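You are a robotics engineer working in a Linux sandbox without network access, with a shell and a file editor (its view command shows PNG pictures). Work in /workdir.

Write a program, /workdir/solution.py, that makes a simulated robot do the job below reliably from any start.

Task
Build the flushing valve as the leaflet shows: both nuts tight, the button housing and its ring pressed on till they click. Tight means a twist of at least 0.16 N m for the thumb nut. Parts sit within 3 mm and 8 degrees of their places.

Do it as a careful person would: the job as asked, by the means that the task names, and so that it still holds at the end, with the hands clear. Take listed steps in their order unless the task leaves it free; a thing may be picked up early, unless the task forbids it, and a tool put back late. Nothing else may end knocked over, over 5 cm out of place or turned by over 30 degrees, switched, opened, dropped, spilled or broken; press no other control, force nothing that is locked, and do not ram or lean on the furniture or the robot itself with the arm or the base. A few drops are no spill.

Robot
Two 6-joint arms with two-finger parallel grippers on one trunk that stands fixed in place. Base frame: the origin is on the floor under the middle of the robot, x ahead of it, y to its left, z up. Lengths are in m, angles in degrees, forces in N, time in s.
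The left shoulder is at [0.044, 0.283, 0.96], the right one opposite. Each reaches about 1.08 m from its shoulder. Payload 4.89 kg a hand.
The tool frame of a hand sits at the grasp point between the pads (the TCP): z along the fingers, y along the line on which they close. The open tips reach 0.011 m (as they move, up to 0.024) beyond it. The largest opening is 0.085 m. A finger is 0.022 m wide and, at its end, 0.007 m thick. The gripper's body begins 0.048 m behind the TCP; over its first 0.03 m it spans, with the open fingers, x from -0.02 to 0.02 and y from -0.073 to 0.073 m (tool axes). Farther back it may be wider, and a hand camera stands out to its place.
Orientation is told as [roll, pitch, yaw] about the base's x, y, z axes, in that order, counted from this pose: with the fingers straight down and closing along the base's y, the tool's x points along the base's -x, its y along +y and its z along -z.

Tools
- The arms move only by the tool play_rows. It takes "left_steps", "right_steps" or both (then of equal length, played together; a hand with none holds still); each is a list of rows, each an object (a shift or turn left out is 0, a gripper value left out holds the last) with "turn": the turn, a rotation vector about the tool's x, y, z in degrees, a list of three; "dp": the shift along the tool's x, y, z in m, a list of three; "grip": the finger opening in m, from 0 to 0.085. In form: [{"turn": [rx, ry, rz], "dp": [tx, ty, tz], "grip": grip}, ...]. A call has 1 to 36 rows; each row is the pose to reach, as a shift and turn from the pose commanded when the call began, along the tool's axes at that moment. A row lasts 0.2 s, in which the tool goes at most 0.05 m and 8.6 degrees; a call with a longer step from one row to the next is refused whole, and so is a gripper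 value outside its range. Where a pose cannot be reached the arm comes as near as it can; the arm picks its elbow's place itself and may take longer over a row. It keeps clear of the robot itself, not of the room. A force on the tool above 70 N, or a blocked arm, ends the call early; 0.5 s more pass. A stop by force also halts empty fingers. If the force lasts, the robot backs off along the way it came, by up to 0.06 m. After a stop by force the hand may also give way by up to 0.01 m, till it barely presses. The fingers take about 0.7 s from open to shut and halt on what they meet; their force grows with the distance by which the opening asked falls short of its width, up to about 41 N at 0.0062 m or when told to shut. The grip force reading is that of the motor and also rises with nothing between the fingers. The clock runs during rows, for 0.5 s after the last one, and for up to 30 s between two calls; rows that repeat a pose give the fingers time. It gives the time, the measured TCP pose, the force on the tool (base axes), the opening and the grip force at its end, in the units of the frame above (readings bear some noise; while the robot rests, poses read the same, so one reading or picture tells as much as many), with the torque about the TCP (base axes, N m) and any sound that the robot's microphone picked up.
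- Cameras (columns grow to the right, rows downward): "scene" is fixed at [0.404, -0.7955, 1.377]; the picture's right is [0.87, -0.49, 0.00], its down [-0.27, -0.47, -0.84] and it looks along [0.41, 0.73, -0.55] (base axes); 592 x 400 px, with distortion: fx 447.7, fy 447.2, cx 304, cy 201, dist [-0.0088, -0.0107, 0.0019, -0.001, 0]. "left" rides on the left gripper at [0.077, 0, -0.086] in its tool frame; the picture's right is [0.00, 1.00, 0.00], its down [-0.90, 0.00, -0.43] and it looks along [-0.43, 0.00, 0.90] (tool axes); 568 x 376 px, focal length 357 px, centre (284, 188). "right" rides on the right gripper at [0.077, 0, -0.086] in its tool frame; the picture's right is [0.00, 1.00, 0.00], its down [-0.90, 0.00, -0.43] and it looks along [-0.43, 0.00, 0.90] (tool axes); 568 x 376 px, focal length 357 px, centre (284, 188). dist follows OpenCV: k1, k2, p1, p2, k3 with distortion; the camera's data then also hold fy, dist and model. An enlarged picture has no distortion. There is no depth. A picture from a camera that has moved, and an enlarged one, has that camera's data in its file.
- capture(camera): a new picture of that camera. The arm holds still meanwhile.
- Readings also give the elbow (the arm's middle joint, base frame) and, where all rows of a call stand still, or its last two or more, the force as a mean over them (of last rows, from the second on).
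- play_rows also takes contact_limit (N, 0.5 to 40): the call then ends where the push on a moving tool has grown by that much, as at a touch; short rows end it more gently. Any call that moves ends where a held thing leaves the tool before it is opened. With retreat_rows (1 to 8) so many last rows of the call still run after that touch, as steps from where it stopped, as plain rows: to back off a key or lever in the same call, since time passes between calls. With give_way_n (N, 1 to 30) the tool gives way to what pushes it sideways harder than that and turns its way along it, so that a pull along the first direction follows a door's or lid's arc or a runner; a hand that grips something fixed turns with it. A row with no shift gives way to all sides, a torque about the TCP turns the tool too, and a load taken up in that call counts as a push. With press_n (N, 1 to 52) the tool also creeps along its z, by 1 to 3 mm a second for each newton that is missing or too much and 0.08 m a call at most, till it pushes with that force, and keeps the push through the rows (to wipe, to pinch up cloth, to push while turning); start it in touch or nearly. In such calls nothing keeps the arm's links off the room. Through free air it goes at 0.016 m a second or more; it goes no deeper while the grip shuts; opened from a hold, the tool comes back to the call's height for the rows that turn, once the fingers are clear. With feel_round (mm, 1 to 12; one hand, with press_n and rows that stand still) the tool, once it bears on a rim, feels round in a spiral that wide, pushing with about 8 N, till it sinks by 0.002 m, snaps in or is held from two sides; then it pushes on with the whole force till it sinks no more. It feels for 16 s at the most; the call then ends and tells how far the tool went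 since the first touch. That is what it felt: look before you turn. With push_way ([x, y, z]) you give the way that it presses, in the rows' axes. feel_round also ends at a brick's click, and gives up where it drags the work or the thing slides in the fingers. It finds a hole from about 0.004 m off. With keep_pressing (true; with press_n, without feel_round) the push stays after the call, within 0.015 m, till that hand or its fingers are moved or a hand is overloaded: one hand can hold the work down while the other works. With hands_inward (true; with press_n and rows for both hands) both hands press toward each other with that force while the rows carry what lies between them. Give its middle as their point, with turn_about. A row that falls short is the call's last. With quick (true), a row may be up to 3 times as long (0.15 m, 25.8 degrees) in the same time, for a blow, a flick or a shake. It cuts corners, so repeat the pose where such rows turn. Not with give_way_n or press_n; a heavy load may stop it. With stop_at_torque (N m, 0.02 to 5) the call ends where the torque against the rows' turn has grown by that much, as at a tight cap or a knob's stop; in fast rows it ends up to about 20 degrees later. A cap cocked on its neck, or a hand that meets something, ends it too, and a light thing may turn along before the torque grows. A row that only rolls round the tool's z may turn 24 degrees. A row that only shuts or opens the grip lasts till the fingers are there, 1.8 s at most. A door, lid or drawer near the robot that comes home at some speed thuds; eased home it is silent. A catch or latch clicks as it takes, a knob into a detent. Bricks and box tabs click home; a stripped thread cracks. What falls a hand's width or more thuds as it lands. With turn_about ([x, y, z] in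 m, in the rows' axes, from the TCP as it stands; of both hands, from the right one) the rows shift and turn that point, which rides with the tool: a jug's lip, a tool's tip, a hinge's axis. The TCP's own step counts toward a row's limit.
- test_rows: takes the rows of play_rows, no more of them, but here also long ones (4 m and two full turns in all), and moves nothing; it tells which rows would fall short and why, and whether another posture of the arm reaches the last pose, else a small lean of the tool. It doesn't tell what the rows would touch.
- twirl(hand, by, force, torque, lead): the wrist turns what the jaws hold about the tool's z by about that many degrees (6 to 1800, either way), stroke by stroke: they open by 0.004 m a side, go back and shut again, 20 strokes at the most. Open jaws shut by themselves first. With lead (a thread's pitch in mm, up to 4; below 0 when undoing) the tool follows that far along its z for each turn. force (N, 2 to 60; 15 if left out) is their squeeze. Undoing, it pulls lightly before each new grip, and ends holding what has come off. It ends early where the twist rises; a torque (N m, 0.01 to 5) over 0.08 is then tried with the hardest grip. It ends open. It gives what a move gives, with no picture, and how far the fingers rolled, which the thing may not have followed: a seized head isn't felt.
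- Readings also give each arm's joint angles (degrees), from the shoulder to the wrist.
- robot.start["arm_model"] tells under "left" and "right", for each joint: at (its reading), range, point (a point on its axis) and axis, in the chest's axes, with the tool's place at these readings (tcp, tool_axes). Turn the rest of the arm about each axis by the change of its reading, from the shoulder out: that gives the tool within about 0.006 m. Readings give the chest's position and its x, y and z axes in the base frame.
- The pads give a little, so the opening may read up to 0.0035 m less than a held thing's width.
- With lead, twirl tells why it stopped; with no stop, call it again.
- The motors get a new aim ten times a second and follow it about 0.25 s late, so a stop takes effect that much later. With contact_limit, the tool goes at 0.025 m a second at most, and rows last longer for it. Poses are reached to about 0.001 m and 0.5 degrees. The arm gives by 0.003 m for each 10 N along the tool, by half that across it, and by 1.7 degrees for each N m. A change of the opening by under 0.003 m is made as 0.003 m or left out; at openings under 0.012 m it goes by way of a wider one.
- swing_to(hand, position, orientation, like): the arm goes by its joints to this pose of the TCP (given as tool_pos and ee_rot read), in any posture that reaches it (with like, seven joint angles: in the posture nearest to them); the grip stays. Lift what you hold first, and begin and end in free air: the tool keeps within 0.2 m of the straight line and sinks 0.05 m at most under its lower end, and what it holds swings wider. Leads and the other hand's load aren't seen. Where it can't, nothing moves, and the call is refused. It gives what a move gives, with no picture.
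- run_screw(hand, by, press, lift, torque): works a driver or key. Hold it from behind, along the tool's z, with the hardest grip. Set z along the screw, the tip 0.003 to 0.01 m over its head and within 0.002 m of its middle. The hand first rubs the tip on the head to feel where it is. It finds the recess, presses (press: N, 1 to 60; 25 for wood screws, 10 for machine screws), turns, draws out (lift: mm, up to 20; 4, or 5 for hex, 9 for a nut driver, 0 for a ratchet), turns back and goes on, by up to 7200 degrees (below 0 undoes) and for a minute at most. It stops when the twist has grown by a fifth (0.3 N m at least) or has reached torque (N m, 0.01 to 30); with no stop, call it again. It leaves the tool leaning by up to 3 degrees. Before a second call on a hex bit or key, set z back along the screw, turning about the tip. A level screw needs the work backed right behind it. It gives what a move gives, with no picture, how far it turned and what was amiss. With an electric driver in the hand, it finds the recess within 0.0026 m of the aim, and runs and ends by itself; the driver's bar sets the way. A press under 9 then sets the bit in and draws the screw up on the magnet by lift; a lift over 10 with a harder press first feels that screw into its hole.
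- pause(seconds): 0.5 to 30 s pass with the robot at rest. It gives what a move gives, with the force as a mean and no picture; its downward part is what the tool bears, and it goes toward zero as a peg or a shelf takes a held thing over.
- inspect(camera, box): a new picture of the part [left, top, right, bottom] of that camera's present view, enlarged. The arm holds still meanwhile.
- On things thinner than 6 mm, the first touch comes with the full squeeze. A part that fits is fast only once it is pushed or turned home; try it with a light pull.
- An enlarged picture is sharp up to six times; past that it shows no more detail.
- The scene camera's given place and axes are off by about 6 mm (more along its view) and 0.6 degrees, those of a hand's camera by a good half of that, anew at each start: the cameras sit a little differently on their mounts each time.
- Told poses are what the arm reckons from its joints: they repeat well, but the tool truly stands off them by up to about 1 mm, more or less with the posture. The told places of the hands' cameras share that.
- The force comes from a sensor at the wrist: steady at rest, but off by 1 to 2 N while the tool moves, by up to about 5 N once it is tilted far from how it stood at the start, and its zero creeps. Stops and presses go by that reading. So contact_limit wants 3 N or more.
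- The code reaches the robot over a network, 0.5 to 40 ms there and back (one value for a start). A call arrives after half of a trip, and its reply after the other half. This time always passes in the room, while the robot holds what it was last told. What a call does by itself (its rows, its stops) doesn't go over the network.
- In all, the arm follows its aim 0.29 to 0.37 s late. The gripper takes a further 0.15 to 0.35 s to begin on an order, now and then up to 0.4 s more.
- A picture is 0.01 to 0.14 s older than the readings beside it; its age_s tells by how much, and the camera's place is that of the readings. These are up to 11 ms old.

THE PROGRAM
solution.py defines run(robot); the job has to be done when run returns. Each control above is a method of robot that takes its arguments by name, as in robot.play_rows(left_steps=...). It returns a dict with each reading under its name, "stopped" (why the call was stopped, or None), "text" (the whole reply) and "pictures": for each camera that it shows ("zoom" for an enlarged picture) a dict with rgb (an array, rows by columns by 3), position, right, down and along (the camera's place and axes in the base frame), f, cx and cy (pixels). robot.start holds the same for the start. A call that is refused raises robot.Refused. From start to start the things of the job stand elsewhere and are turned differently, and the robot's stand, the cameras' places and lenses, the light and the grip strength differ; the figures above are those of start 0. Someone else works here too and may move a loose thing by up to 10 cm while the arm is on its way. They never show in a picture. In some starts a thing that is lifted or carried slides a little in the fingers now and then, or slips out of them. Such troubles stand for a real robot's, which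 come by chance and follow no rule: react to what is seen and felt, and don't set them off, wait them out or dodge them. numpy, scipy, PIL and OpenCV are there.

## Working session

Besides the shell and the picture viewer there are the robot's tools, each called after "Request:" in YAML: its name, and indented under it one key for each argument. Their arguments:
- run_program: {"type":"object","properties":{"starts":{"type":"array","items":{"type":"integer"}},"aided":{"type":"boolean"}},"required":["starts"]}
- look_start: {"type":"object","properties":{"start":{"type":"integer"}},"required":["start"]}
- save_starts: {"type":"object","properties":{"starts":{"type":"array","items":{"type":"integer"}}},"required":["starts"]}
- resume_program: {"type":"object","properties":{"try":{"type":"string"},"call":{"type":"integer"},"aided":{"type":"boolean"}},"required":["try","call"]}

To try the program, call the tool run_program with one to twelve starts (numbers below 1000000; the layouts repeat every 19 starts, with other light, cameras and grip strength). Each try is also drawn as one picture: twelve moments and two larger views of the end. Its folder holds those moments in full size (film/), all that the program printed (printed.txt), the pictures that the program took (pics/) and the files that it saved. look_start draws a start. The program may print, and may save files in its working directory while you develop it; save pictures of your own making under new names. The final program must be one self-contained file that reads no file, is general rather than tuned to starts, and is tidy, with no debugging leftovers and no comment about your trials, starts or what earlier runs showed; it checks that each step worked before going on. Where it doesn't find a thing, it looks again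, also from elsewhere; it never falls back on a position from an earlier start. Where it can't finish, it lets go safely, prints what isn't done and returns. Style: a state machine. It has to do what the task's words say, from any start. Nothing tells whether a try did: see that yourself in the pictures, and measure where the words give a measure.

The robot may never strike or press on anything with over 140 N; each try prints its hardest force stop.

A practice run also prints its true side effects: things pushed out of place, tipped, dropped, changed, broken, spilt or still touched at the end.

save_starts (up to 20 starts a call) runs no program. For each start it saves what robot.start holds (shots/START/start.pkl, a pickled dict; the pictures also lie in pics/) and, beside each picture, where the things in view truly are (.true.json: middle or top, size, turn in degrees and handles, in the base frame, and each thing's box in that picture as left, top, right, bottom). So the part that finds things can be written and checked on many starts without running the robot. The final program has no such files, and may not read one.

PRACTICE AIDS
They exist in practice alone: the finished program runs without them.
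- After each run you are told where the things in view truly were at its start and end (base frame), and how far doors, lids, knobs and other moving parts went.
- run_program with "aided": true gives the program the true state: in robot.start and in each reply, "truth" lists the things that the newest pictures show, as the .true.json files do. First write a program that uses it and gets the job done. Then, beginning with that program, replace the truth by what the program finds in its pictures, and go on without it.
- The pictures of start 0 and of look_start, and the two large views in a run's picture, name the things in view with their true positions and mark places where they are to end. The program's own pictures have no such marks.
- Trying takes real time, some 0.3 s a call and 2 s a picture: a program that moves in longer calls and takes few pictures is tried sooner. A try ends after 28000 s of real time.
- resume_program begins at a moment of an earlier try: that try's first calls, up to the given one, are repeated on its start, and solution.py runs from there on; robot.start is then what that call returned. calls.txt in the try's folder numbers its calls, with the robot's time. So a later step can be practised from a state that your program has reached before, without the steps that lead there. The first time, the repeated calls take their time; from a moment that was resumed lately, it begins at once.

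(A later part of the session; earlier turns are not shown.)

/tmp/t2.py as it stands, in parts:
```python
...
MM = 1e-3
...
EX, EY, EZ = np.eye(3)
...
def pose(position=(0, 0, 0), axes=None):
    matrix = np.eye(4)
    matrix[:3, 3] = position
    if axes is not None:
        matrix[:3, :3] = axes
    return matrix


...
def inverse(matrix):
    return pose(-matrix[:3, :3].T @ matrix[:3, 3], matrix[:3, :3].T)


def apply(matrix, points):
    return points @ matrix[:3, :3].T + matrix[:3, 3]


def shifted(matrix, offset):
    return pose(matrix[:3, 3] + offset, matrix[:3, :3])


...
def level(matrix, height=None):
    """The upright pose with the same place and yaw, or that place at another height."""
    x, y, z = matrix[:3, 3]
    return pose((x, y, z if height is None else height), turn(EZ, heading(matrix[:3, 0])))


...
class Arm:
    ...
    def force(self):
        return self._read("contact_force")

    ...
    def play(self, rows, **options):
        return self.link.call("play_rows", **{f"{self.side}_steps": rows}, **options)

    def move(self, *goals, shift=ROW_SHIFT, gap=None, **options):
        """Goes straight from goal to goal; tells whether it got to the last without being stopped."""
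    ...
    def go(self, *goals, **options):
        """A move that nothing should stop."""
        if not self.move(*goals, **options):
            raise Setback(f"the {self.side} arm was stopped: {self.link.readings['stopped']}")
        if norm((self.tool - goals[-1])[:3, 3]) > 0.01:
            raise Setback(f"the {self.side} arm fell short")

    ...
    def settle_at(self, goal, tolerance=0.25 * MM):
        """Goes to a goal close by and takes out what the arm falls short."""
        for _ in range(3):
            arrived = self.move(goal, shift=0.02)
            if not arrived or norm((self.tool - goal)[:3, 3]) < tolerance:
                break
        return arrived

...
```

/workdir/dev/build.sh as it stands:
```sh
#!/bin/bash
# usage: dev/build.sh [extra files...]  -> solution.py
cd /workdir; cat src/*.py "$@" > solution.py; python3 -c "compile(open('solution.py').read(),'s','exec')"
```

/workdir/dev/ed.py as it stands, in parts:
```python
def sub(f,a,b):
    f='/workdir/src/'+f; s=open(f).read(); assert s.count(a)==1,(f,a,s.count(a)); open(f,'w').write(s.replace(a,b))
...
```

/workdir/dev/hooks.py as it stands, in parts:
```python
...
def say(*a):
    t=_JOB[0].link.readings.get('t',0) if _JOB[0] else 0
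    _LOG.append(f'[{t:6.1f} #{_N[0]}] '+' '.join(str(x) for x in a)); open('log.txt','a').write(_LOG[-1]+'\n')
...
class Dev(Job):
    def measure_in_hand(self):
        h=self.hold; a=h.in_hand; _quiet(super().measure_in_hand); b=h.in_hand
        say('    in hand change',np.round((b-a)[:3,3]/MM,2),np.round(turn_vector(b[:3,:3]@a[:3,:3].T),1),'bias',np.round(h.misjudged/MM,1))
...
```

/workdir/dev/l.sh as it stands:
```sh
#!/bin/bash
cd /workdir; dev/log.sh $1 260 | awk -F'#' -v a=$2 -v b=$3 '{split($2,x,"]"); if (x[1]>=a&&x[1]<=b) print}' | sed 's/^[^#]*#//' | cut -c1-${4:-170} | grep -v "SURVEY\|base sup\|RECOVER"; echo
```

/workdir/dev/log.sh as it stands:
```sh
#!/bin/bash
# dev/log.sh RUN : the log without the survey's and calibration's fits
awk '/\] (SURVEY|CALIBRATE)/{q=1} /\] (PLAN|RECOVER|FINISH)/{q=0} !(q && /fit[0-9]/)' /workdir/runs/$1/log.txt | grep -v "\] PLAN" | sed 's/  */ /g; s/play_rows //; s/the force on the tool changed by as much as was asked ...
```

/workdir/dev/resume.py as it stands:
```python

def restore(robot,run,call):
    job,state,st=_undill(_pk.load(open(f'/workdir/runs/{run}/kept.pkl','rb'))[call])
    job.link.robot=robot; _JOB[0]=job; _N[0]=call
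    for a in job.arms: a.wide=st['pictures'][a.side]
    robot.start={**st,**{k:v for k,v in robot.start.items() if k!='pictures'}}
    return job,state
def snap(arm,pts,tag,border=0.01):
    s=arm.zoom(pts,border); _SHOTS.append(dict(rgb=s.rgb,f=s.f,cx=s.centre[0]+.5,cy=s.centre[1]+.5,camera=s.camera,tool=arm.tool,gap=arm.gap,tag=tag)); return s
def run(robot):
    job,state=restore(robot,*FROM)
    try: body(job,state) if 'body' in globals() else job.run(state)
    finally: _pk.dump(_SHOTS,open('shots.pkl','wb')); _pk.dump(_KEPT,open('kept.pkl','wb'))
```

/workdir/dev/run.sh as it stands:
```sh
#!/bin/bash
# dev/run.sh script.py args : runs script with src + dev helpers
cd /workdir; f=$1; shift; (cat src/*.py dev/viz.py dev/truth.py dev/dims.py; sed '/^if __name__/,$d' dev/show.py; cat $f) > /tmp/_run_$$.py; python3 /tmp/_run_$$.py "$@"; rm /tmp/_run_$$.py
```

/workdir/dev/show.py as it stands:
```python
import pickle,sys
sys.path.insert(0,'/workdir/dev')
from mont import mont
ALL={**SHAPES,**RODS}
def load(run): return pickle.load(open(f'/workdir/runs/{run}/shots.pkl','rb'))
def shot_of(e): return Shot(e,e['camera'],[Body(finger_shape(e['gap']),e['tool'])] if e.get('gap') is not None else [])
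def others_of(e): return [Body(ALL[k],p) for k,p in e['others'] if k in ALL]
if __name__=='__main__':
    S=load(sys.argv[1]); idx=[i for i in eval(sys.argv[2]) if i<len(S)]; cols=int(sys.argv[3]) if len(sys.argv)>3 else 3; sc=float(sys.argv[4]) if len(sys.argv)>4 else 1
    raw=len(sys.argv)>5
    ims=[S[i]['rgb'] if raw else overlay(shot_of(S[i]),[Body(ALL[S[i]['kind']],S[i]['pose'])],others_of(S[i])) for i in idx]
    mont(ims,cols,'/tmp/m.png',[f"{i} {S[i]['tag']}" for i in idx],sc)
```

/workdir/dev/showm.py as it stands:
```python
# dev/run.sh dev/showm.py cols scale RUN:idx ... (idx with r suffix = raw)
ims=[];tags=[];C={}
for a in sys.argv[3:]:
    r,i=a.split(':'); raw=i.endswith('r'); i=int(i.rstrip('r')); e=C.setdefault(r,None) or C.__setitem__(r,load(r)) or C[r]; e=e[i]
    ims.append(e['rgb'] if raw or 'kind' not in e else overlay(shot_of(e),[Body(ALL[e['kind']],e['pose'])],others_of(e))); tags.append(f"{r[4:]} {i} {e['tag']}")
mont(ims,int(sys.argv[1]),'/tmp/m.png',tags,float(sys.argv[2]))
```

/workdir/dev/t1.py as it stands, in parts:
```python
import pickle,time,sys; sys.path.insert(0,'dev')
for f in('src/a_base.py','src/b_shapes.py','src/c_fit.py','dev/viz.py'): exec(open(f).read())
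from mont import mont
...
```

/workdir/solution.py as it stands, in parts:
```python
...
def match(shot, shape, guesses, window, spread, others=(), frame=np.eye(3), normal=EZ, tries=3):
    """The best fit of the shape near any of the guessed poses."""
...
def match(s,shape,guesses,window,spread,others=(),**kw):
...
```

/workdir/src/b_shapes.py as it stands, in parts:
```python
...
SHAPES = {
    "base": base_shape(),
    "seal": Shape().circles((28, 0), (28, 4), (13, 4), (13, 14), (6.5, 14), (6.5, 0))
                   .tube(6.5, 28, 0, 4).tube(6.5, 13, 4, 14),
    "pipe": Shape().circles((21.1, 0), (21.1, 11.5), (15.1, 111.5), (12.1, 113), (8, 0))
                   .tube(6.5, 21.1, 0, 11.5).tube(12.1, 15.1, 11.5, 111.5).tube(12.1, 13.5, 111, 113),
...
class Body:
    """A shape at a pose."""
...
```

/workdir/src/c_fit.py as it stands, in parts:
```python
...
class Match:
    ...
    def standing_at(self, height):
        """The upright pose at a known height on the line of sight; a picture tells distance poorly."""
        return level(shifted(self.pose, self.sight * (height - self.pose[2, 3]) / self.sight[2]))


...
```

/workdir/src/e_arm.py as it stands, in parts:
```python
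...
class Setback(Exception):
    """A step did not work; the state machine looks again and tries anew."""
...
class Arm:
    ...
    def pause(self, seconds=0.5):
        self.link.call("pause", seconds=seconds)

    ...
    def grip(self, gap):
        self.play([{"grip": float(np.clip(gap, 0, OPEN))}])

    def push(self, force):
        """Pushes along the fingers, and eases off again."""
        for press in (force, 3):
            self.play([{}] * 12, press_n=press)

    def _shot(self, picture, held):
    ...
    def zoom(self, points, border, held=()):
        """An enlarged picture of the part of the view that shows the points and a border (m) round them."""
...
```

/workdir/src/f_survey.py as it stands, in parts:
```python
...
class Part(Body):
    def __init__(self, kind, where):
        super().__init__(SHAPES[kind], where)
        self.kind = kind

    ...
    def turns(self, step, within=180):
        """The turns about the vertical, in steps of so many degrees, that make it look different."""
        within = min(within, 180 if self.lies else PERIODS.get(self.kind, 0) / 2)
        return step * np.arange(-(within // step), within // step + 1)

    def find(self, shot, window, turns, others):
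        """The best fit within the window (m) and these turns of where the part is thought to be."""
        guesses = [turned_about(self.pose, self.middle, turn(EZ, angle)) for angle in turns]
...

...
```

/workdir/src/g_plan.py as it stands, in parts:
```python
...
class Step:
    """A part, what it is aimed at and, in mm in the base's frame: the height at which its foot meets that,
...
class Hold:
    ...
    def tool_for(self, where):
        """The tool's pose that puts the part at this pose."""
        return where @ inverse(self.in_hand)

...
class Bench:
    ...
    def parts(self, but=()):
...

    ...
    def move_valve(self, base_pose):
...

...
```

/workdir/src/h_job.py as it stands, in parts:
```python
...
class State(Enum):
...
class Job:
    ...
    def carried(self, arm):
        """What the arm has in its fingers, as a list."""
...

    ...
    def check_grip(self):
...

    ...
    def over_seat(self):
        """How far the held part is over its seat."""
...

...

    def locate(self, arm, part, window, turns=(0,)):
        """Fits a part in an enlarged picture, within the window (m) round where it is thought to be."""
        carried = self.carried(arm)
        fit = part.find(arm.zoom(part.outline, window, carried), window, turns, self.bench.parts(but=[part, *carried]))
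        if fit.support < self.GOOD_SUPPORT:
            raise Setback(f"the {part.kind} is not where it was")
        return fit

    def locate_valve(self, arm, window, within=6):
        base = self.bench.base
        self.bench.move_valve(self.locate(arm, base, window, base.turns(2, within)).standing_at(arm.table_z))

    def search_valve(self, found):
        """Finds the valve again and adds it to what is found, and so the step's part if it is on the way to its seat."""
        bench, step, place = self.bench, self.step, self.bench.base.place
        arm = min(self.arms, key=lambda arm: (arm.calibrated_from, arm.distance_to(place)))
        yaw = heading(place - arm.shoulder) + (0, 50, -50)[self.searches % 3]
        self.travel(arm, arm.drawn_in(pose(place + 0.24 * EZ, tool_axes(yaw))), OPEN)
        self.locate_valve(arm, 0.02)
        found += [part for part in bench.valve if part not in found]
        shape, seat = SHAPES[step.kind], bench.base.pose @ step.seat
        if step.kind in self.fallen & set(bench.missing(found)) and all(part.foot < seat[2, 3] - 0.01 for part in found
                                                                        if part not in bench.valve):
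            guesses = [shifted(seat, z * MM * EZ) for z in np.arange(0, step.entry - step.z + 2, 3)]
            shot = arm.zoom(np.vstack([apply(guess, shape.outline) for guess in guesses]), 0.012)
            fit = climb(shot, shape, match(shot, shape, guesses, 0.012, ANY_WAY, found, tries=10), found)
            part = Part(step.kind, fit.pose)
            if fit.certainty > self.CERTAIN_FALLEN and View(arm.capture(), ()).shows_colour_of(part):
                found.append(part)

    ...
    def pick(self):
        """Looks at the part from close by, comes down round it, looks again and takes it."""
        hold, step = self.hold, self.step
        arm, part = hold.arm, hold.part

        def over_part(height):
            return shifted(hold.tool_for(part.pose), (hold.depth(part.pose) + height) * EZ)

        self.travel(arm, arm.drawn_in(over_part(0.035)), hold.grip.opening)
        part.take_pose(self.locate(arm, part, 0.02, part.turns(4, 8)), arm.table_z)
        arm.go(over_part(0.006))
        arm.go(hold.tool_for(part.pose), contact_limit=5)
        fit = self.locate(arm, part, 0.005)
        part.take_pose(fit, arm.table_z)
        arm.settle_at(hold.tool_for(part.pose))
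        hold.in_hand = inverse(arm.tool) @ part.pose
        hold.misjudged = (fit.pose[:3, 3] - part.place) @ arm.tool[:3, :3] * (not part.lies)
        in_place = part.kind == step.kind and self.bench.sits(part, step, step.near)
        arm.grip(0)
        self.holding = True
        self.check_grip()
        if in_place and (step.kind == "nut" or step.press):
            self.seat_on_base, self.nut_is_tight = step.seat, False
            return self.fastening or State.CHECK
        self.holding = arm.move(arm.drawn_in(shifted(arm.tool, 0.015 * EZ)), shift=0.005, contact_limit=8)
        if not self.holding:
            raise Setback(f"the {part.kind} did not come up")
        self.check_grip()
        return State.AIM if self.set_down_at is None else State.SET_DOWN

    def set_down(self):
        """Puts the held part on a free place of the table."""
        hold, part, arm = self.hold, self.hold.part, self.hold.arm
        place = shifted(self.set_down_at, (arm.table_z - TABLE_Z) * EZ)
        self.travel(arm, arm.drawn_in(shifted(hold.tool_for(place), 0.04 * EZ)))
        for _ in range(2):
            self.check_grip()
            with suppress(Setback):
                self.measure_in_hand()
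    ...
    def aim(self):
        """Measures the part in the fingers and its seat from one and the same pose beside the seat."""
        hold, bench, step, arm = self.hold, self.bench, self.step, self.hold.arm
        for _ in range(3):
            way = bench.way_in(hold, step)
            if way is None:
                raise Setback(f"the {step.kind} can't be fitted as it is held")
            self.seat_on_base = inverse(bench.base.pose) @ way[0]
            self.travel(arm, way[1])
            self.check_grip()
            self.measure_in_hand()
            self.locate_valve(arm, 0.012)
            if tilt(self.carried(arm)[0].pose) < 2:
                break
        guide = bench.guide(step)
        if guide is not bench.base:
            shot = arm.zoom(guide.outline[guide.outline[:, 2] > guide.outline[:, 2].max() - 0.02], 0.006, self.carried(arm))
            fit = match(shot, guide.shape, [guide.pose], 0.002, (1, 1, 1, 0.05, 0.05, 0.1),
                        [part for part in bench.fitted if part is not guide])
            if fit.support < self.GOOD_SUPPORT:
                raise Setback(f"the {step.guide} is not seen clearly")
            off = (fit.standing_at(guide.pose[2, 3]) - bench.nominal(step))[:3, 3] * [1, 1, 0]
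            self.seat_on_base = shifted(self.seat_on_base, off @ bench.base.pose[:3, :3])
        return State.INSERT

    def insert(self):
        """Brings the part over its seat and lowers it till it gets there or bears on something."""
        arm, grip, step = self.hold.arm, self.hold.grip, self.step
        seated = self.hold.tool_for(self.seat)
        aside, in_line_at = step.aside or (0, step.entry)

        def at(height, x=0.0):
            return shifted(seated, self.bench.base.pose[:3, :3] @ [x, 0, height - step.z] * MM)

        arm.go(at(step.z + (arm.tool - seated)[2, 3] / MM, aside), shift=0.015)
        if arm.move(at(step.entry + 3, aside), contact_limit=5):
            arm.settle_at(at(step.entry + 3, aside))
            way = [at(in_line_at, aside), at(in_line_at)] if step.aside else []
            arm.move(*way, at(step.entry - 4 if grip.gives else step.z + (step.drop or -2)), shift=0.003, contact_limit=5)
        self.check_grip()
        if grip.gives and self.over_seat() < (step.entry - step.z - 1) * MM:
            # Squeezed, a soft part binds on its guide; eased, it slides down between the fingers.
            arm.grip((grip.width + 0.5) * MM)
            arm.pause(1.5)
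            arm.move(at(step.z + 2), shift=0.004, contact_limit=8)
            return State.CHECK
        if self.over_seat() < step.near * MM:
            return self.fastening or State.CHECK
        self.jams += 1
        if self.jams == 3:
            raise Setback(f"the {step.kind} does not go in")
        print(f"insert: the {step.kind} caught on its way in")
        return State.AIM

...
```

```bash
cd /workdir && dev/l.sh 033_start27 620 790 150 | grep -v "PLAN\|grip \|fit.* \(ring\|nut\)" | head -90
```

```text
620] fit187 small button sup 0.92 c 0.89 d [ 1.6 -2.7 -0.9] r [ 0. -0.1 7.9] at [ 679.1 -151.6 740.3]
623] fit188 small button sup 0.99 c 0.97 d [ 0.5 -0.9 -1.1] r [ 0. -0. 0.1] at [ 679.3 -152.1 740. ]
628] AIM small button right
632] fit189 small button sup 0.99 c 0.96 d [ 0. -0.4 -0.3] r [-0.2 -0.1 0.3] at [719.4 -26.2 938.5]
632] in hand change [-0.24 0.29 0.33] [-0.2 -0. -0.3] bias [-0.8 -0. 1.1]
634] fit191 housing sup 0.90 c 0.84 d [-0.6 -0.4 -0.3] r [ 0. -0. 0.] at [743.2 -1. 885.9]
634] INSERT small button right
640] {'contact_limit': 5} stopped= TOUCH [] F [-0.1, 0.6, 1.5] T [-0.09, -0.05, 0.01] z [0.7523, -0.0093, 0.9493] gap 0.0157
640] over seat -0.09 F [-0.1 0.6 1.5]
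640] CHECK small button right
646] fit193 small button sup 0.99 c 0.96 d [1. 1.2 0.2] r [-0.1 -0.1 -0.4] at [ 7.438e+02 -5.000e-01 9.124e+02]
646] seated off [0.32 1.76 0. ]
646] -> PICK ('large button', 'right', 0) None 0.0s
646] PICK large button right
650] fit194 large button sup 1.00 c 0.98 d [ 2.4 -1.5 -1.7] r [-0. -0.1 8.1] at [ 834.6 -126. 739.5]
653] fit195 large button sup 1.00 c 0.98 d [ 0.9 0.1 -1.2] r [-0. -0. 0.1] at [ 834.8 -126.4 740. ]
657] AIM large button right
661] fit196 large button sup 0.93 c 0.90 d [-0. 0. -0.3] r [-1.1 -1.2 -0.2] at [718.9 20.4 952.6]
661] in hand change [-0.03 0.03 0.32] [0. 1.6 0.2] bias [-0.8 -0. 1.2]
663] fit198 housing sup 0.93 c 0.90 d [ 0.2 -0.2 -0.3] r [-0. -0. 0.] at [742.9 -1.1 885.9]
663] INSERT large button right
669] {'contact_limit': 5} stopped= TOUCH [] F [1.1, 0.8, 0.9] T [-0.12, 0.14, 0.01] z [0.7393, 0.0033, 0.9568] gap 0.04
669] over seat 9.41 F [1.1 0.8 0.9]
669] AIM large button right
672] fit199 large button sup 0.95 c 0.92 d [ 0. 0. -0.] r [ 0. -0. -0.1] at [718.4 20.8 952.9]
672] in hand change [-0.01 -0.02 0.02] [0. 0. 0.1] bias [-0.8 -0. 1.2]
674] fit201 housing sup 0.92 c 0.90 d [-0.2 0.1 -0.2] r [-0. -0. -0.] at [743. -1. 886.]
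674] INSERT large button right
680] {'contact_limit': 5} stopped= TOUCH [] F [0.1, 0.7, -0.1] T [-0.1, -0.01, 0.01] z [0.7386, 0.0017, 0.9572] gap 0.04
680] over seat 9.81 F [ 0.1 0.7 -0.1]
680] AIM large button right
683] fit202 large button sup 0.99 c 0.97 d [-0. 0. 0.1] r [0.3 0.2 0. ] at [718.7 21. 953.2]
683] in hand change [-0.1 0. 0.04] [ 0. -0.4 -0. ] bias [-0.8 -0. 1.2]
685] fit204 housing sup 0.93 c 0.91 d [-0.2 -0. -0.2] r [-0. -0. 0.] at [743. -1.1 886. ]
685] INSERT large button right
691] {'contact_limit': 5} stopped= TOUCH [] F [-0.5, 0.3, 0.2] T [-0.06, -0.11, 0.01] z [0.7389, 0.0026, 0.9566] gap 0.04
691] over seat 9.19 F [-0.5 0.3 0.2]
691] SETBACK the large button does not go in
691] SET_DOWN large button right
694] fit205 large button sup 0.92 c 0.87 d [ 0.1 -0.1 0.2] r [0.6 0.6 0. ] at [ 665.6 -119.7 780.3]
694] in hand change [-0.1 -0. 0.09] [ 0. -0.9 0. ] bias [-0.8 -0. 1.2]
695] {'contact_limit': 4} stopped= TOUCH [] F [-0.1, 1.0, 1.4] T [-0.12, -0.05, 0.03] z [0.6614, -0.1161, 0.7762] gap 0.04
699] fit206 large button sup 1.00 c 0.98 d [ 0.8 0.9 -1.4] r [0.1 0.1 7.8] at [ 665.8 -120.2 739.7]
736] found [('large button', array([ 665., -120., 741.]), 0)]
736] -> PICK ('large button', 'right', 0) None 0.0s
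736] PICK large button right
739] fit230 large button sup 0.96 c 0.92 d [ 2.2 -0.3 -0.9] r [ 0. -0. 8.] at [ 666.6 -121. 740.2]
742] fit231 large button sup 0.99 c 0.97 d [ 0.5 -0.6 -0.9] r [ 0.1 -0.1 0.1] at [ 666.8 -121.2 740.3]
747] AIM large button right
750] fit232 large button sup 0.97 c 0.93 d [-0.4 -0. -0.2] r [-0. -0. -0.5] at [765.5 -22.1 952.7]
750] in hand change [ 0.29 -0.31 0.23] [-0. -0. 0.5] bias [-0.6 -0. 0.9]
752] fit234 housing sup 0.89 c 0.81 d [ 0. -0.5 -0.2] r [ 0. 0. -0.] at [743.3 -1. 885.9]
752] INSERT large button right
758] {'contact_limit': 5} stopped= TOUCH [] F [0.4, 0.8, 0.5] T [-0.13, 0.04, 0.01] z [0.7386, 0.0027, 0.9566] gap 0.04
758] over seat 9.66 F [0.4 0.8 0.5]
758] AIM large button right
761] fit235 large button sup 0.97 c 0.92 d [ 0. -0. 0.] r [-0. -0.1 0. ] at [766.5 -22.8 953.3]
761] in hand change [-0.01 0.01 -0. ] [-0. -0.1 -0. ] bias [-0.6 -0. 0.9]
763] fit237 housing sup 0.91 c 0.86 d [ 0.2 -0.4 -0.1] r [0. 0. 0.] at [743.2 -1. 886.1]
763] INSERT large button right
769] over seat 0.06 F [-1.2 0.4 4.4]
769] CHECK large button right
775] fit239 large button sup 1.00 c 0.98 d [-0.7 0.9 0.6] r [-0. 0.1 0.2] at [ 7.431e+02 -9.000e-01 9.127e+02]
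775] seated off [-0.3 0.8 0. ]
775] -> PICK ('ring', 'right', 0) None 0.1s
775] PICK ring right
786] AIM ring right
789] in hand change [ 0. -0.38 0.15] [ 0.1 0.2 -0. ] bias [-0. -0. 0.]
```

```bash
cd /workdir && cat > /tmp/x.py <<'E'
FROM=('033_start27',646)
def body(job,state):
    job.pick(); job.aim()
    arm,step=job.hold.arm,job.step
    seated=job.hold.tool_for(job.seat); R=job.bench.base.pose[:3,:3]
    def at(h,x=0.,y=0.): return shifted(seated,R@[x,y,h-step.z]*MM)
    def off(): return np.round((arm.tool-seated)[:3,3]@R/MM+[0,0,step.z],2)
    say('tool x in seat',np.round(R.T@seated[:3,0],2))
    arm.go(at(step.z+(arm.tool-seated)[2,3]/MM,-1.5),shift=0.015); arm.move(at(198,-1.5),contact_limit=5); arm.settle_at(at(198,-1.5))
    arm.move(at(186,-1.5),at(186),shift=0.003,contact_limit=5); say('as now',off())
    for x,y in [(0,0),(-.4,0),(-.8,0),(-1.2,0),(.4,0),(.8,0),(.4,.4),(.4,.8),(.4,1.2),(.4,-.4),(.4,-.8),(.4,-1.2)]:
        arm.settle_at(at(185,x,y)); a=off()
        if (x,y)==(0,0): snap(arm,job.carried(arm)[0].outline,'inline',0.012)
        ok=arm.move(at(177,x,y),shift=0.003,contact_limit=4)
        say('try',x,y,a,ok,off(),arm.force@R)
        arm.move(shifted(arm.tool,(185-off()[2])*MM*EZ),shift=0.004)
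E
dev/build.sh dev/truth.py dev/hooks.py dev/resume.py /tmp/x.py
```

```text
(no output)
```

Request:
resume_program:
  try: "033_start27"
  call: 646

```text
start 27: the program ran to its end; ended at 1292 s after 82 calls; force stops 0; side effects: flush large button is still touched; picture: runs/034_start27/film.png
truly, at the start (base frame, m): flushing valve base middle [0.887, 0.035, 0.819], turned 98.0 degrees; valve seal middle [0.707, 0.129, 0.747], turned -40.0 degrees; overflow pipe middle [0.966, 0.299, 0.796], turned 64.0 degrees; large float middle [0.856, 0.163, 0.757], turned -125.0 degrees; small float middle [0.741, 0.471, 0.75], turned 96.0 degrees; valve bridge middle [0.959, -0.16, 0.745], turned 36.0 degrees; large button middle [0.841, -0.122, 0.752], turned -148.0 degrees; small button middle [0.736, -0.028, 0.752], turned 30.0 degrees; thumb nut middle [0.716, -0.081, 0.748], turned 173.0 degrees; thumb nut middle [0.743, -0.204, 0.748], turned 102.0 degrees; button housing middle [0.834, -0.277, 0.758], turned 115.0 degrees; button ring middle [0.713, -0.324, 0.747], turned 104.0 degrees
truly, at the end (base frame, m): flushing valve base middle [0.742, -0.001, 0.819], turned 136.0 degrees; valve seal middle [0.742, -0.001, 0.777], turned -30.0 degrees; overflow pipe middle [0.742, 0.0, 0.841], turned 50.0 degrees; large float middle [0.741, 0.0, 0.813], turned -136.0 degrees; small float middle [0.741, 0.0, 0.84], turned 51.0 degrees; valve bridge middle [0.743, -0.001, 0.88], turned -44.0 degrees; large button middle [0.738, 0.003, 0.938], turned -44.0 degrees; small button middle [0.752, -0.01, 0.923], turned -44.0 degrees; thumb nut middle [0.774, -0.032, 0.893], turned -144.0 degrees; thumb nut middle [0.71, 0.03, 0.893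], turned -177.0 degrees; button housing middle [0.743, -0.001, 0.903], turned 116.0 degrees; button ring middle [0.713, -0.324, 0.747], turned 104.0 degrees; flushing valve leaflet middle [1.147, -0.06, 0.873], turned -87.0 degrees
```

```bash
cd /workdir; grep -E "try|as now|tool x|in hand" runs/034_start27/log.txt | cut -c15-170
```

```text
    in hand change [ 0.2  -0.18  0.17] [ 0.1  0.5 -0.2] bias [-0.7 -0.   1. ]
tool x in seat [ 1.   -0.   -0.02]
as now [ 3.0000e-01 -2.0000e-02  1.8578e+02]
try 0 0 [3.0000e-01 1.2000e-01 1.8468e+02] True [-7.6000e-01 -7.0000e-02  1.7698e+02] [-0.69953273  0.43663939  0.6       ]
try -0.4 0 [-8.4000e-01 -1.4000e-01  1.8448e+02] True [ -0.83  -0.   177.38] [-0.96740247  1.29001258 -0.1       ]
try -0.8 0 [-9.0000e-01  7.0000e-02  1.8498e+02] True [-9.1000e-01 -7.0000e-02  1.7708e+02] [-0.69704453  0.57803886 -0.8       ]
try -1.2 0 [ -1.96   0.44 185.68] True [-1.1900e+00  8.0000e-02  1.7658e+02] [-0.28279893  0.0049764  -0.1       ]
try 0.4 0 [-1.2000e-01  4.1000e-01  1.8458e+02] False [ 5.8000e-01 -3.0000e-02  1.8068e+02] [-0.8409322   0.43912759  0.3       ]
try 0.8 0 [  0.73   0.54 184.98] False [  0.52   0.61 180.58] [-0.90292323  0.93526982 -0.9       ]
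try 0.4 0.4 [  0.45   0.4  184.18] True [  0.37   0.33 177.28] [-0.13393487  0.4266866  -0.3       ]
try 0.4 0.8 [  0.52   0.61 185.08] False [  0.31   0.54 178.98] [-0.90789963  0.65247089  0.5       ]
try 0.4 1.2 [  0.31   0.4  184.68] False [ -0.53   1.41 179.68] [-0.50360683 -0.48618943  0.9       ]
try 0.4 -0.4 [  0.78  -0.52 184.78] False [  0.79  -0.24 181.18] [-0.6275889   0.50609502 -0.1       ]
try 0.4 -0.8 [  0.72  -0.31 185.38] False [  0.5   -0.66 181.08] [-0.28528713 -0.13642307 -1.1       ]
try 0.4 -1.2 [-1.0000e-02 -1.7100e+00  1.8428e+02] False [  0.78  -0.81 180.88] [-0.34230177  0.64251809  0.2       ]
```

```bash
cd /workdir/runs && for r in 02[0-7]_* 033_*; do [ -f $r/log.txt ] && python3 - $r <<'P'
import sys,re
r=sys.argv[1]; st=''; out=[]
for l in open(r+'/log.txt'):
    b=l.split('] ',1)[1].strip()
    if re.match(r'[A-Z_]{3,}\b',b): st=b
    if b.startswith('over seat') and 'button' in st: out.append(st.split()[1][0]+st.split()[3][0]+b.split()[2])
    if b.startswith('in hand') and 'button' in st and 'AIM' in st: bias=b.split('bias')[1].split()[0]+b.split('bias')[1].split()[1]
    if b.startswith('seated off') and 'button' in st: out.append(re.sub(r' +',' ',b[11:])+bias)
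if out: print(r,' '.join(out))
P
done; grep -h 'Step("large button' 02[0-7]_*/solution.py | uniq -c
```

```text
020_start1 sr-0.61 [-0.82 -0.97 0. ][-0.40. lr-1.40 [-0.18 -0.61 0. ][-0.70.
020_start3 sr-0.19 [0.92 0.25 0. ][-0.7-0. lr-0.85 [-0.31 -0.3 0. ][-0.9-0.
020_start5 sr0.26 [ 0.17 -0.16 0. ][-0.4-0. lr8.87 lr0.61 [0.46 0.68 0. ][-0.6-0.
020_start8 sr-0.37 [0.25 1.16 0. ][-0.4-0. lr-0.04 [0.47 0.46 0. ][-0.3-0.
021_start12 sr0.31 [-0.32 -0.25 0. ][-0.0. lr0.35 [-0.22 0.81 0. ][-0.10.
021_start6 sr-0.17 [-0.14 0.6 0. ][-0.80. ll0.10 [0.21 0.68 0. ][-0.4-0.
021_start7 sr-0.31 [-0.22 -0.25 0. ][-0.90. ll-0.02 [-0.76 0.55 0. ][-0.5-0.
021_start9 sr-0.02 [ 0.52 -0.2 0. ][-0.6-0. lr0.23 [ 0.2 -0.68 0. ][-0.7-0.
024_start2 sr-0.88 [ 0.05 -0.42 0. ][-0.40. ll0.16 [1.74 1.55 0. ][-0.5-0.
025_start10 sr0.94 [-1. -0.32 0. ][-0.70. lr-0.09 [-1.23 0.25 0. ][-0.40.
025_start11 sl-0.67 [-0.91 2.02 0. ][-0.-0. lr0.36 [-1.11 0.58 0. ][-0.90.
025_start14 sr-0.90 [0.11 1.47 0. ][-0.3-0. lr9.92 lr8.63 lr8.77 lr0.04 [0.49 0.47 0. ][-0.5-0.
025_start19 sr-0.03 [-0.1 1.75 0. ][-0.5-0. lr0.48 [-0.36 -0.24 0. ][-0.70.
025_start20 sr-0.10 [0.47 0.03 0. ][-0.30. lr9.72 lr0.13 [-0.12 0.39 0. ][-0.3-0.
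033_start22 sr-0.26 [-0.26 -0.17 0. ][-0.5-0. lr0.07 [-0.01 -0.05 0. ][-0.4-0.
033_start23 sr-0.56 [ 0.03 -0.7 0. ][-0.30. lr7.43 lr-0.24 [0.57 1.32 0. ][-0.30.
033_start24 sr-0.87 [ 1.07 -1.49 0. ][-0.1-0. lr0.19 [ 0.38 -0.38 0. ][-0.6-0.
033_start25 sr-0.73 [-0.46 0.36 0. ][-0.1-0. ll-0.88 [-2.12 0.4 0. ][-0.4-0.
033_start26 sr0.36 [-0.35 -1.36 0. ][-0.70. ll-0.20 [-0.22 -0.62 0. ][-0.3-0.
033_start27 sr-0.09 [0.32 1.76 0. ][-0.8-0. lr9.41 lr9.81 lr9.19 lr9.66 lr0.06 [-0.3 0.8 0. ][-0.6-0.
033_start35 sr0.40 [-0.13 1.23 0. ][-0.3-0. lr0.16 [-0.87 -0.03 0. ][-0.6-0.
033_start37 sr-1.51 [-0.75 2.11 0. ][-0.40. lr9.16 lr9.28 lr7.86 lr0.24 [-0.93 0.54 0. ][-0.30.
     23     Step("large button", "housing", 195, 171, x=-0.2, aside=(-1.5, 185)),
     14     Step("large button", "housing", 195, 171, x=0.4, aside=(-1.5, 186)),
```

```bash
cd /workdir && cat > /tmp/x.py <<'E'
FROM=('033_start27',646)
np.set_printoptions(suppress=True)
def body(job,state):
    job.pick(); job.aim()
    arm,step=job.hold.arm,job.step
    seated=job.hold.tool_for(job.seat); R=job.bench.base.pose[:3,:3]
    def at(h,x=0.,y=0.): return shifted(seated,R@[x,y,h-step.z]*MM)
    def off(): return np.round((arm.tool-seated)[:3,3]@R/MM+[0,0,step.z],1)
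    arm.go(at(step.z+(arm.tool-seated)[2,3]/MM,-1.5),shift=0.015); arm.move(at(198,-1.5),contact_limit=5); arm.settle_at(at(198,-1.5))
    arm.move(at(186,-1.5),at(186),shift=0.003,contact_limit=5)
    for mode in ('again','feel'):
      for x,y in [(-.4,1.2),(-.4,-1.2),(0.6,.6),(-2,0),(-.4,2)]:
        arm.settle_at(at(185,x,y)); a=off()
        ok=arm.move(at(172,x,y),shift=0.003,contact_limit=5); b=off(); c=[]
        if not ok and mode=='again':
            for _ in range(2):
                ok=arm.move(shifted(arm.tool,(172-off()[2])*MM*EZ),shift=0.003,contact_limit=10); c.append(off())
                if ok: break
        elif not ok:
            t=job.link.readings['t']; r=arm.play([{}]*3,press_n=8,feel_round=2); c=[off(),r['t']-t,r['stopped'],[l for l in r['text'].split('\n') if ':' not in l[:22]]]
        say('try',mode,x,y,b,*c)
        arm.move(shifted(arm.tool,(185-off()[2])*MM*EZ),shift=0.004)
      job.measure_in_hand()
E
dev/build.sh dev/truth.py dev/hooks.py dev/resume.py /tmp/x.py
```

```text
(no output)
```

Request:
resume_program:
  try: "033_start27"
  call: 646

```text
start 27: the program ran to its end; ended at 1327 s after 85 calls; force stops 0; side effects: flush large button is still touched; picture: runs/035_start27/film.png
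truly, at the start (base frame, m): flushing valve base middle [0.887, 0.035, 0.819], turned 98.0 degrees; valve seal middle [0.707, 0.129, 0.747], turned -40.0 degrees; overflow pipe middle [0.966, 0.299, 0.796], turned 64.0 degrees; large float middle [0.856, 0.163, 0.757], turned -125.0 degrees; small float middle [0.741, 0.471, 0.75], turned 96.0 degrees; valve bridge middle [0.959, -0.16, 0.745], turned 36.0 degrees; large button middle [0.841, -0.122, 0.752], turned -148.0 degrees; small button middle [0.736, -0.028, 0.752], turned 30.0 degrees; thumb nut middle [0.716, -0.081, 0.748], turned 173.0 degrees; thumb nut middle [0.743, -0.204, 0.748], turned 102.0 degrees; button housing middle [0.834, -0.277, 0.758], turned 115.0 degrees; button ring middle [0.713, -0.324, 0.747], turned 104.0 degrees
truly, at the end (base frame, m): flushing valve base middle [0.742, -0.001, 0.819], turned 136.0 degrees; valve seal middle [0.742, -0.001, 0.777], turned -30.0 degrees; large float middle [0.741, 0.0, 0.813], turned -136.0 degrees; small float middle [0.741, 0.0, 0.84], turned 51.0 degrees; valve bridge middle [0.743, -0.001, 0.88], turned -44.0 degrees; large button middle [0.738, 0.004, 0.937], turned -44.0 degrees; small button middle [0.752, -0.01, 0.923], turned -44.0 degrees; thumb nut middle [0.774, -0.032, 0.893], turned -144.0 degrees; thumb nut middle [0.71, 0.03, 0.893], turned -177.0 degrees; button housing middle [0.743, -0.001, 0.903], turned 115.0 degrees; button ring middle [0.713, -0.324, 0.747], turned 104.0 degrees; flushing valve leaflet middle [1.147, -0.06, 0.873], turned -87.0 degrees
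```

```bash
cd /workdir; grep -E "try|as now|tool x|in hand" runs/035_start27/log.txt | cut -c15-400
```

```text
    in hand change [-0.09  0.34  0.34] [0.  1.6 0.3] bias [-0.7 -0.   1. ]
try again -0.4 1.2 [ -0.6   0.9 179.2] [ -0.6   0.7 179. ] [ -0.6   0.7 179. ]
try again -0.4 -1.2 [ -0.3  -0.8 178.8] [ -0.6  -0.8 172.3]
try again 0.6 0.6 [  0.4   0.7 178.9] [  0.3   0.6 178.4] [  0.2   0.4 172. ]
try again -2 0 [ -1.5  -0.  172.4]
try again -0.4 2 [ -0.7   2.2 180.3] [ -0.7   1.9 180. ] [ -0.8   1.7 179.8]
    in hand change [ 0.18 -0.01 -0.06] [-0.   0.5  0.2] bias [-0.7 -0.   1. ]
try feel -0.4 1.2 [ -0.6   1.5 179.6] [ -0.1   0.5 170.7] 4.399999999999864 stopped in row 3 (right hand): it sank and bears again, or is held from two sides; the commanded pose is now the measured one ["right joints allow a turn about the tool's z of: [280.0, -60.0]", 'the right tool went since the first touch: [-0.0001, -0.0009, -0.0088]', 'stopped in row 3 (right hand): it sank an
try feel -0.4 -1.2 [ -0.7  -0.7 178.3] [ -0.   -1.5 171. ] 17.90000000000009 None ["right joints allow a turn about the tool's z of: [290.0, -60.0]", 'the right tool went since the first touch: [-0.0001, -0.0008, 0.0002]']
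try feel 0.6 0.6 [  0.3   0.  178.9] [  0.3  -0.6 170.7] 2.7000000000000455 stopped in row 3 (right hand): it sank and bears again, or is held from two sides; the commanded pose is now the measured one ["right joints allow a turn about the tool's z of: [290.0, -60.0]", 'the right tool went since the first touch: [-0.0005, -0.0004, -0.0079]', 'stopped in row 3 (right hand): it sank an
try feel -2 0 [ -1.5   0.3 172.5]
try feel -0.4 2 [ -0.5   1.2 179.8] [  0.1   0.3 170.7] 5.100000000000136 stopped in row 3 (right hand): it sank and bears again, or is held from two sides; the commanded pose is now the measured one ["right joints allow a turn about the tool's z of: [290.0, -60.0]", 'the right tool went since the first touch: [-0.0001, -0.0014, -0.009]', 'stopped in row 3 (right hand): it sank and b
    in hand change [-0.17 -0.    0.05] [-0.  -0.4 -1.1] bias [-0.7 -0.   1. ]
```

```bash
cd /workdir && dev/l.sh 033_start25 440 512 170 | grep -v "grip \|fit.* \(ring\|housing\|button\|float\)" | head -30; dev/l.sh 033_start26 420 440 200;  grep "#47[4-9]\|#48[0-2]" runs/033_start25/log.txt | grep base | cut -c1-130; grep "#43[7-9]\|#44[0-5]" runs/033_start26/log.txt | grep base | cut -c1-130; dev/run.sh dev/showm.py 3 0.9 033_start25:123 033_start26:119 033_start24:102
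```

```text
442] fit117 nut sup 1.00 c 0.97 d [ 0.1 -0.2 -0.2] r [ 0.1 0.1 -0. ] at [726.3 -28.6 921.3]
442] in hand change [-0.23 -0.1 0.23] [-0.1 0.1 -0. ] bias [ 0.1 0. -0.1]
444] fit119 stud sup 0.98 c 0.89 d [-0.5 -0.1 -0.1] r [0. 0. 0.] at [709.9 -10.2 740.6]
444] INSERT nut right
450] {'contact_limit': 5} stopped= TOUCH [] F [-3.4, -1.3, -1.3] T [0.0, 0.1, 0.0] z [0.7095, -0.0095, 0.9304] gap 0.0248
450] over seat 11.38 F [-3.4 -1.3 -1.3]
450] AIM nut right
453] fit120 nut sup 1.00 c 0.97 d [ 0.1 -0.1 -0.2] r [-0. -0.1 0. ] at [726.7 -28.1 922.8]
453] in hand change [-0.18 -0.02 0.16] [-0. -0. -0.] bias [ 0.1 0. -0.1]
455] fit122 stud sup 1.00 c 0.94 d [-0.4 -0.1 0.1] r [ 0. 0. -0.] at [708.2 -9.9 740.8]
455] INSERT nut right
461] {'contact_limit': 5} stopped= TOUCH [] F [0.0, 0.1, 1.4] T [0.02, 0.0, -0.01] z [0.708, -0.0095, 0.9264] gap 0.0248
461] over seat 7.22 F [0. 0.1 1.4]
461] TIGHTEN nut right
464] twirl {'hand': 'right', 'by': 1800, 'force': 15, 'torque': 0.22, 'lead': 1.25} stopped= None [] F [-0.6, 0.1, 0.3] T [0.0, -0.09, -0.01] z [0.7085, -0.0094, 0.9176] 
466] twirl {'hand': 'right', 'by': 1800, 'force': 15, 'torque': 0.22, 'lead': 1.25} stopped= None [] F [-0.3, -0.1, 0.5] T [0.02, -0.06, -0.02] z [0.7082, -0.009, 0.9192]
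468] twirl {'hand': 'right', 'by': 1800, 'force': 15, 'torque': 0.22, 'lead': 1.25} stopped= the twist at the wrist rose to the torque asked for [] F [-0.3, 0.0, 0.3] T [
468] CHECK nut right
473] SETBACK the base is not where it was

424] {'contact_limit': 5} stopped= TOUCH [] F [0.0, 0.9, 0.3] T [-0.18, -0.06, 0.01] z [0.7985, -0.0409, 0.9268] gap 0.0248
424] grip 24.8 of 24.5 force 47.2
424] over seat 6.75 F [0. 0.9 0.3]
424] TIGHTEN nut left
427] twirl {'hand': 'left', 'by': 1800, 'force': 15, 'torque': 0.22, 'lead': 1.25} stopped= None [] F [0.1, 0.7, -0.2] T [-0.11, 0.01, 0.01] z [0.7992, -0.0418, 0.9183] [0.2, -0.3, -173.9] gap 0.0375
429] twirl {'hand': 'left', 'by': 1800, 'force': 15, 'torque': 0.22, 'lead': 1.25} stopped= None [] F [0.1, 0.5, -0.2] T [-0.07, 0.03, 0.0] z [0.7994, -0.0426, 0.9194] [-0.6, -0.2, -173.5] gap 0.0375
431] twirl {'hand': 'left', 'by': 1800, 'force': 15, 'torque': 0.22, 'lead': 1.25} stopped= the twist at the wrist rose to the torque asked for [] F [0.0, 0.2, -0.1] T [-0.05, 0.0, 0.0] z [0.8005, -0.
431] CHECK nut left
436] SETBACK the base is not where it was

[ 989.3 #478]     fit124 base sup 0.42 c 0.34 d [ -2.8 -12.4   1.3] r [ 0.4  0.2 -0. ] at [750.7 -24.6 742. ]
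[ 782.3 #443]     fit120 base sup 0.49 c 0.43 d [3.1 4.9 0.5] r [0.3 0.  1.5] at [759.1 -21.6 741.7]
```

View /tmp/m.png

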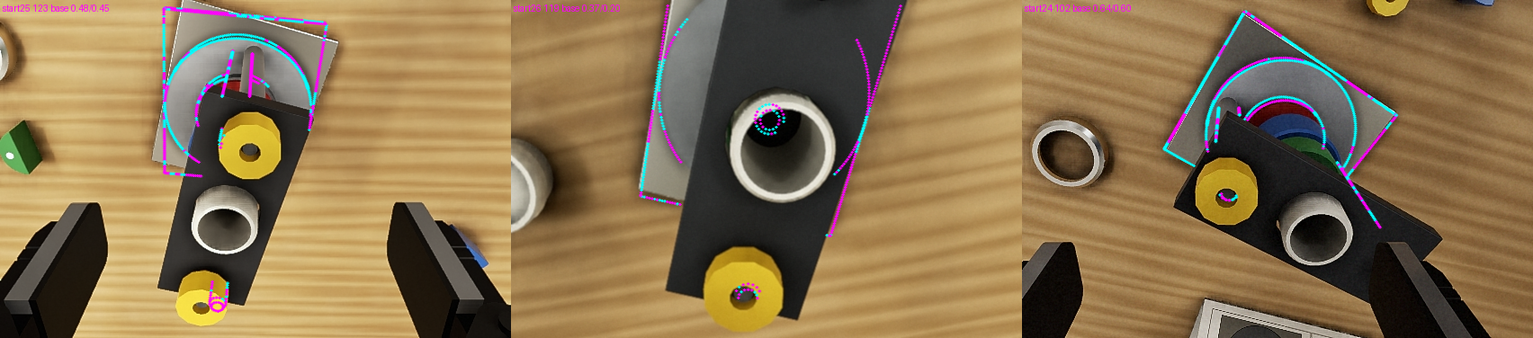

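```bash
cd /workdir && PYTHONPATH=dev python3 - <<'E'
from ed import *
s=open('src/b_shapes.py').read().rstrip('\n')
s+='''


class Assembly:
    """Bodies that move as one, as a shape in the frame of the first; only the marks among them lend it their edges."""

    def __init__(self, bodies, marks):
        back = inverse(bodies[0].pose)
        self.solids, self.marks = ([Body(body.shape, back @ body.pose) for body in some] for some in (bodies, marks))
        self.outline = np.vstack([mark.outline for mark in self.marks])
        self.points = np.vstack([apply(mark.pose, mark.shape.points) for mark in self.marks])

    def edges_from(self, eye):
        edges = [(mark.pose, *mark.shape.edges_from(apply(inverse(mark.pose), eye))) for mark in self.marks]
        return (np.vstack([apply(where, points) for where, points, _ in edges]),
                np.vstack([tangents @ where[:3, :3].T for where, _, tangents in edges]))

'''
open('src/b_shapes.py','w').write(s)
sub('f_survey.py','''    def __init__(self, kind, where):
        super().__init__(SHAPES[kind], where)''','''    def __init__(self, kind, where, shape=None):
        super().__init__(shape or SHAPES[kind], where)''')
sub('h_job.py','''    def locate(self, arm, part, window, turns=(0,)):
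        """Fits a part in an enlarged picture, within the window (m) round where it is thought to be."""
        carried = self.carried(arm)
        fit = part.find(arm.zoom(part.outline, window, carried), window, turns, self.bench.parts(but=[part, *carried]))
''','''    def locate(self, arm, part, window, turns=(0,), made_of=()):
        """Fits a part in an enlarged picture, within the window (m) round where it is thought to be."""
        carried = self.carried(arm)
        fit = part.find(arm.zoom(part.outline, window, carried), window, turns, self.bench.parts(but=[part, *made_of, *carried]))
''')
sub('h_job.py','''        base = self.bench.base
        self.bench.move_valve(self.locate(arm, base, window, base.turns(2, within)).standing_at(arm.table_z))
''','''        parts = self.bench.valve
        valve = Part("base", parts[0].pose, Assembly(parts, [part for part in parts if part.kind in ("base", "bridge")]))
        self.bench.move_valve(self.locate(arm, valve, window, valve.turns(2, within), parts).standing_at(arm.table_z))
''')
sub('h_job.py','''        self.locate_valve(arm, 0.02)
        found +=''','''        self.locate_valve(arm, 0.03, within=30)
        found +=''')
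sub('h_job.py','''        self.locate_valve(arm, 0.012)
        part.pose = level(self.seat)''','''        self.locate_valve(arm, 0.02, within=20)
        part.pose = level(self.seat)''')
sub('g_plan.py','Step("large button", "housing", 195, 171, x=0.4, aside','Step("large button", "housing", 195, 171, aside')
sub('e_arm.py','''    def push(self, force):
        """Pushes along the fingers, and eases off again."""
        for press in (force, 3):
            self.play([{}] * 12, press_n=press)
''','''    def push(self, force, **options):
        """Pushes along the fingers, and eases off again."""
        self.play([{}] * 12, press_n=force, **options)
        self.play([{}] * 12, press_n=3)
''')
sub('h_job.py','''        self.check_grip()
        if grip.gives and self.over_seat() < (step.entry - step.z - 1) * MM:
            # Squeezed, a soft part binds on its guide; eased, it slides down between the fingers.
            arm.grip((grip.width + 0.5) * MM)
            arm.pause(1.5)
            arm.move(at(step.z + 2), shift=0.004, contact_limit=8)
            return State.CHECK
        if self.over_seat() < step.near * MM:
            return self.fastening or State.CHECK
        self.jams += 1
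        if self.jams == 3:
            raise Setback(f"the {step.kind} does not go in")
        print(f"insert: the {step.kind} caught on its way in")
        return State.AIM
''','''        self.check_grip()
        far_enough = (step.entry - step.z - 1 if grip.gives else step.near) * MM
        if far_enough <= self.over_seat() < (in_line_at - step.z + 2) * MM:
            arm.push(8, feel_round=2)
            self.check_grip()
        if self.over_seat() >= far_enough:
            self.jams += 1
            if self.jams == 3:
                raise Setback(f"the {step.kind} does not go in")
            print(f"insert: the {step.kind} caught on its way in")
            return State.AIM
        if grip.gives:
            # Squeezed, a soft part binds on its guide; eased, it slides down between the fingers.
            arm.grip((grip.width + 0.5) * MM)
            arm.pause(1.5)
            arm.move(at(step.z + 2), shift=0.004, contact_limit=8)
        return self.fastening or State.CHECK
''')
sub('h_job.py','"""Brings the part over its seat and lowers it till it gets there or bears on something."""','"""Brings the part over its seat and lowers it; if it bears on a rim, the hand feels round for the way in."""')
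E
tail -5 src/b_shapes.py; head -3 src/c_fit.py; grep -h "over seat" runs/033_*/log.txt -B8 | grep -E "INSERT|over seat" | awk '{printf "%s ", ($3=="INSERT"||$4=="INSERT"||$2=="INSERT")?"\n"$(NF-1):$0}' | sed -E 's/\[[^]]*\]//g; s/ +over seat//; s/F//' | sort | awk 'NF==2{a[$1]=a[$1]" "$2} END{for(k in a) print k,a[k]}'
```

```text
    def edges_from(self, eye):
        edges = [(mark.pose, *mark.shape.edges_from(apply(inverse(mark.pose), eye))) for mark in self.marks]
        return (np.vstack([apply(where, points) for where, points, _ in edges]),
                np.vstack([tangents @ where[:3, :3].T for where, _, tangents in edges]))


# ---------------------------------------------------------------- matching models to pictures

pipe  -0.10 -0.30 0.02 0.10 0.11 0.15 0.20 2.40
nut  11.38 6.60 6.75 6.83 6.84 6.96 6.98 7.01 7.04 7.06 7.13 7.22 7.25 7.31 7.37 7.37 7.47
ring  0.70 1.23 1.30 1.49 1.50 1.70 1.75 1.82
bridge  -0.04 -0.04 -0.10 -0.22 -0.32 -0.34 0.00 0.15
seal  47.77 48.10 48.14 48.70 48.80 49.42 49.64 49.80
button  -0.09 -0.20 -0.24 -0.26 -0.56 -0.73 -0.87 -0.88 -1.51 0.06 0.07 0.16 0.19 0.24 0.36 0.40 7.43 7.86 9.16 9.19 9.28 9.41 9.66 9.81
housing  1.20 1.28 1.40 1.45 1.50 1.53 1.60 1.60
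float  -0.04 -0.10 -0.11 -0.12 -0.30 0.03 0.03 0.24 19.81 19.82 19.87 19.91 20.00 20.15 20.17 20.30
```

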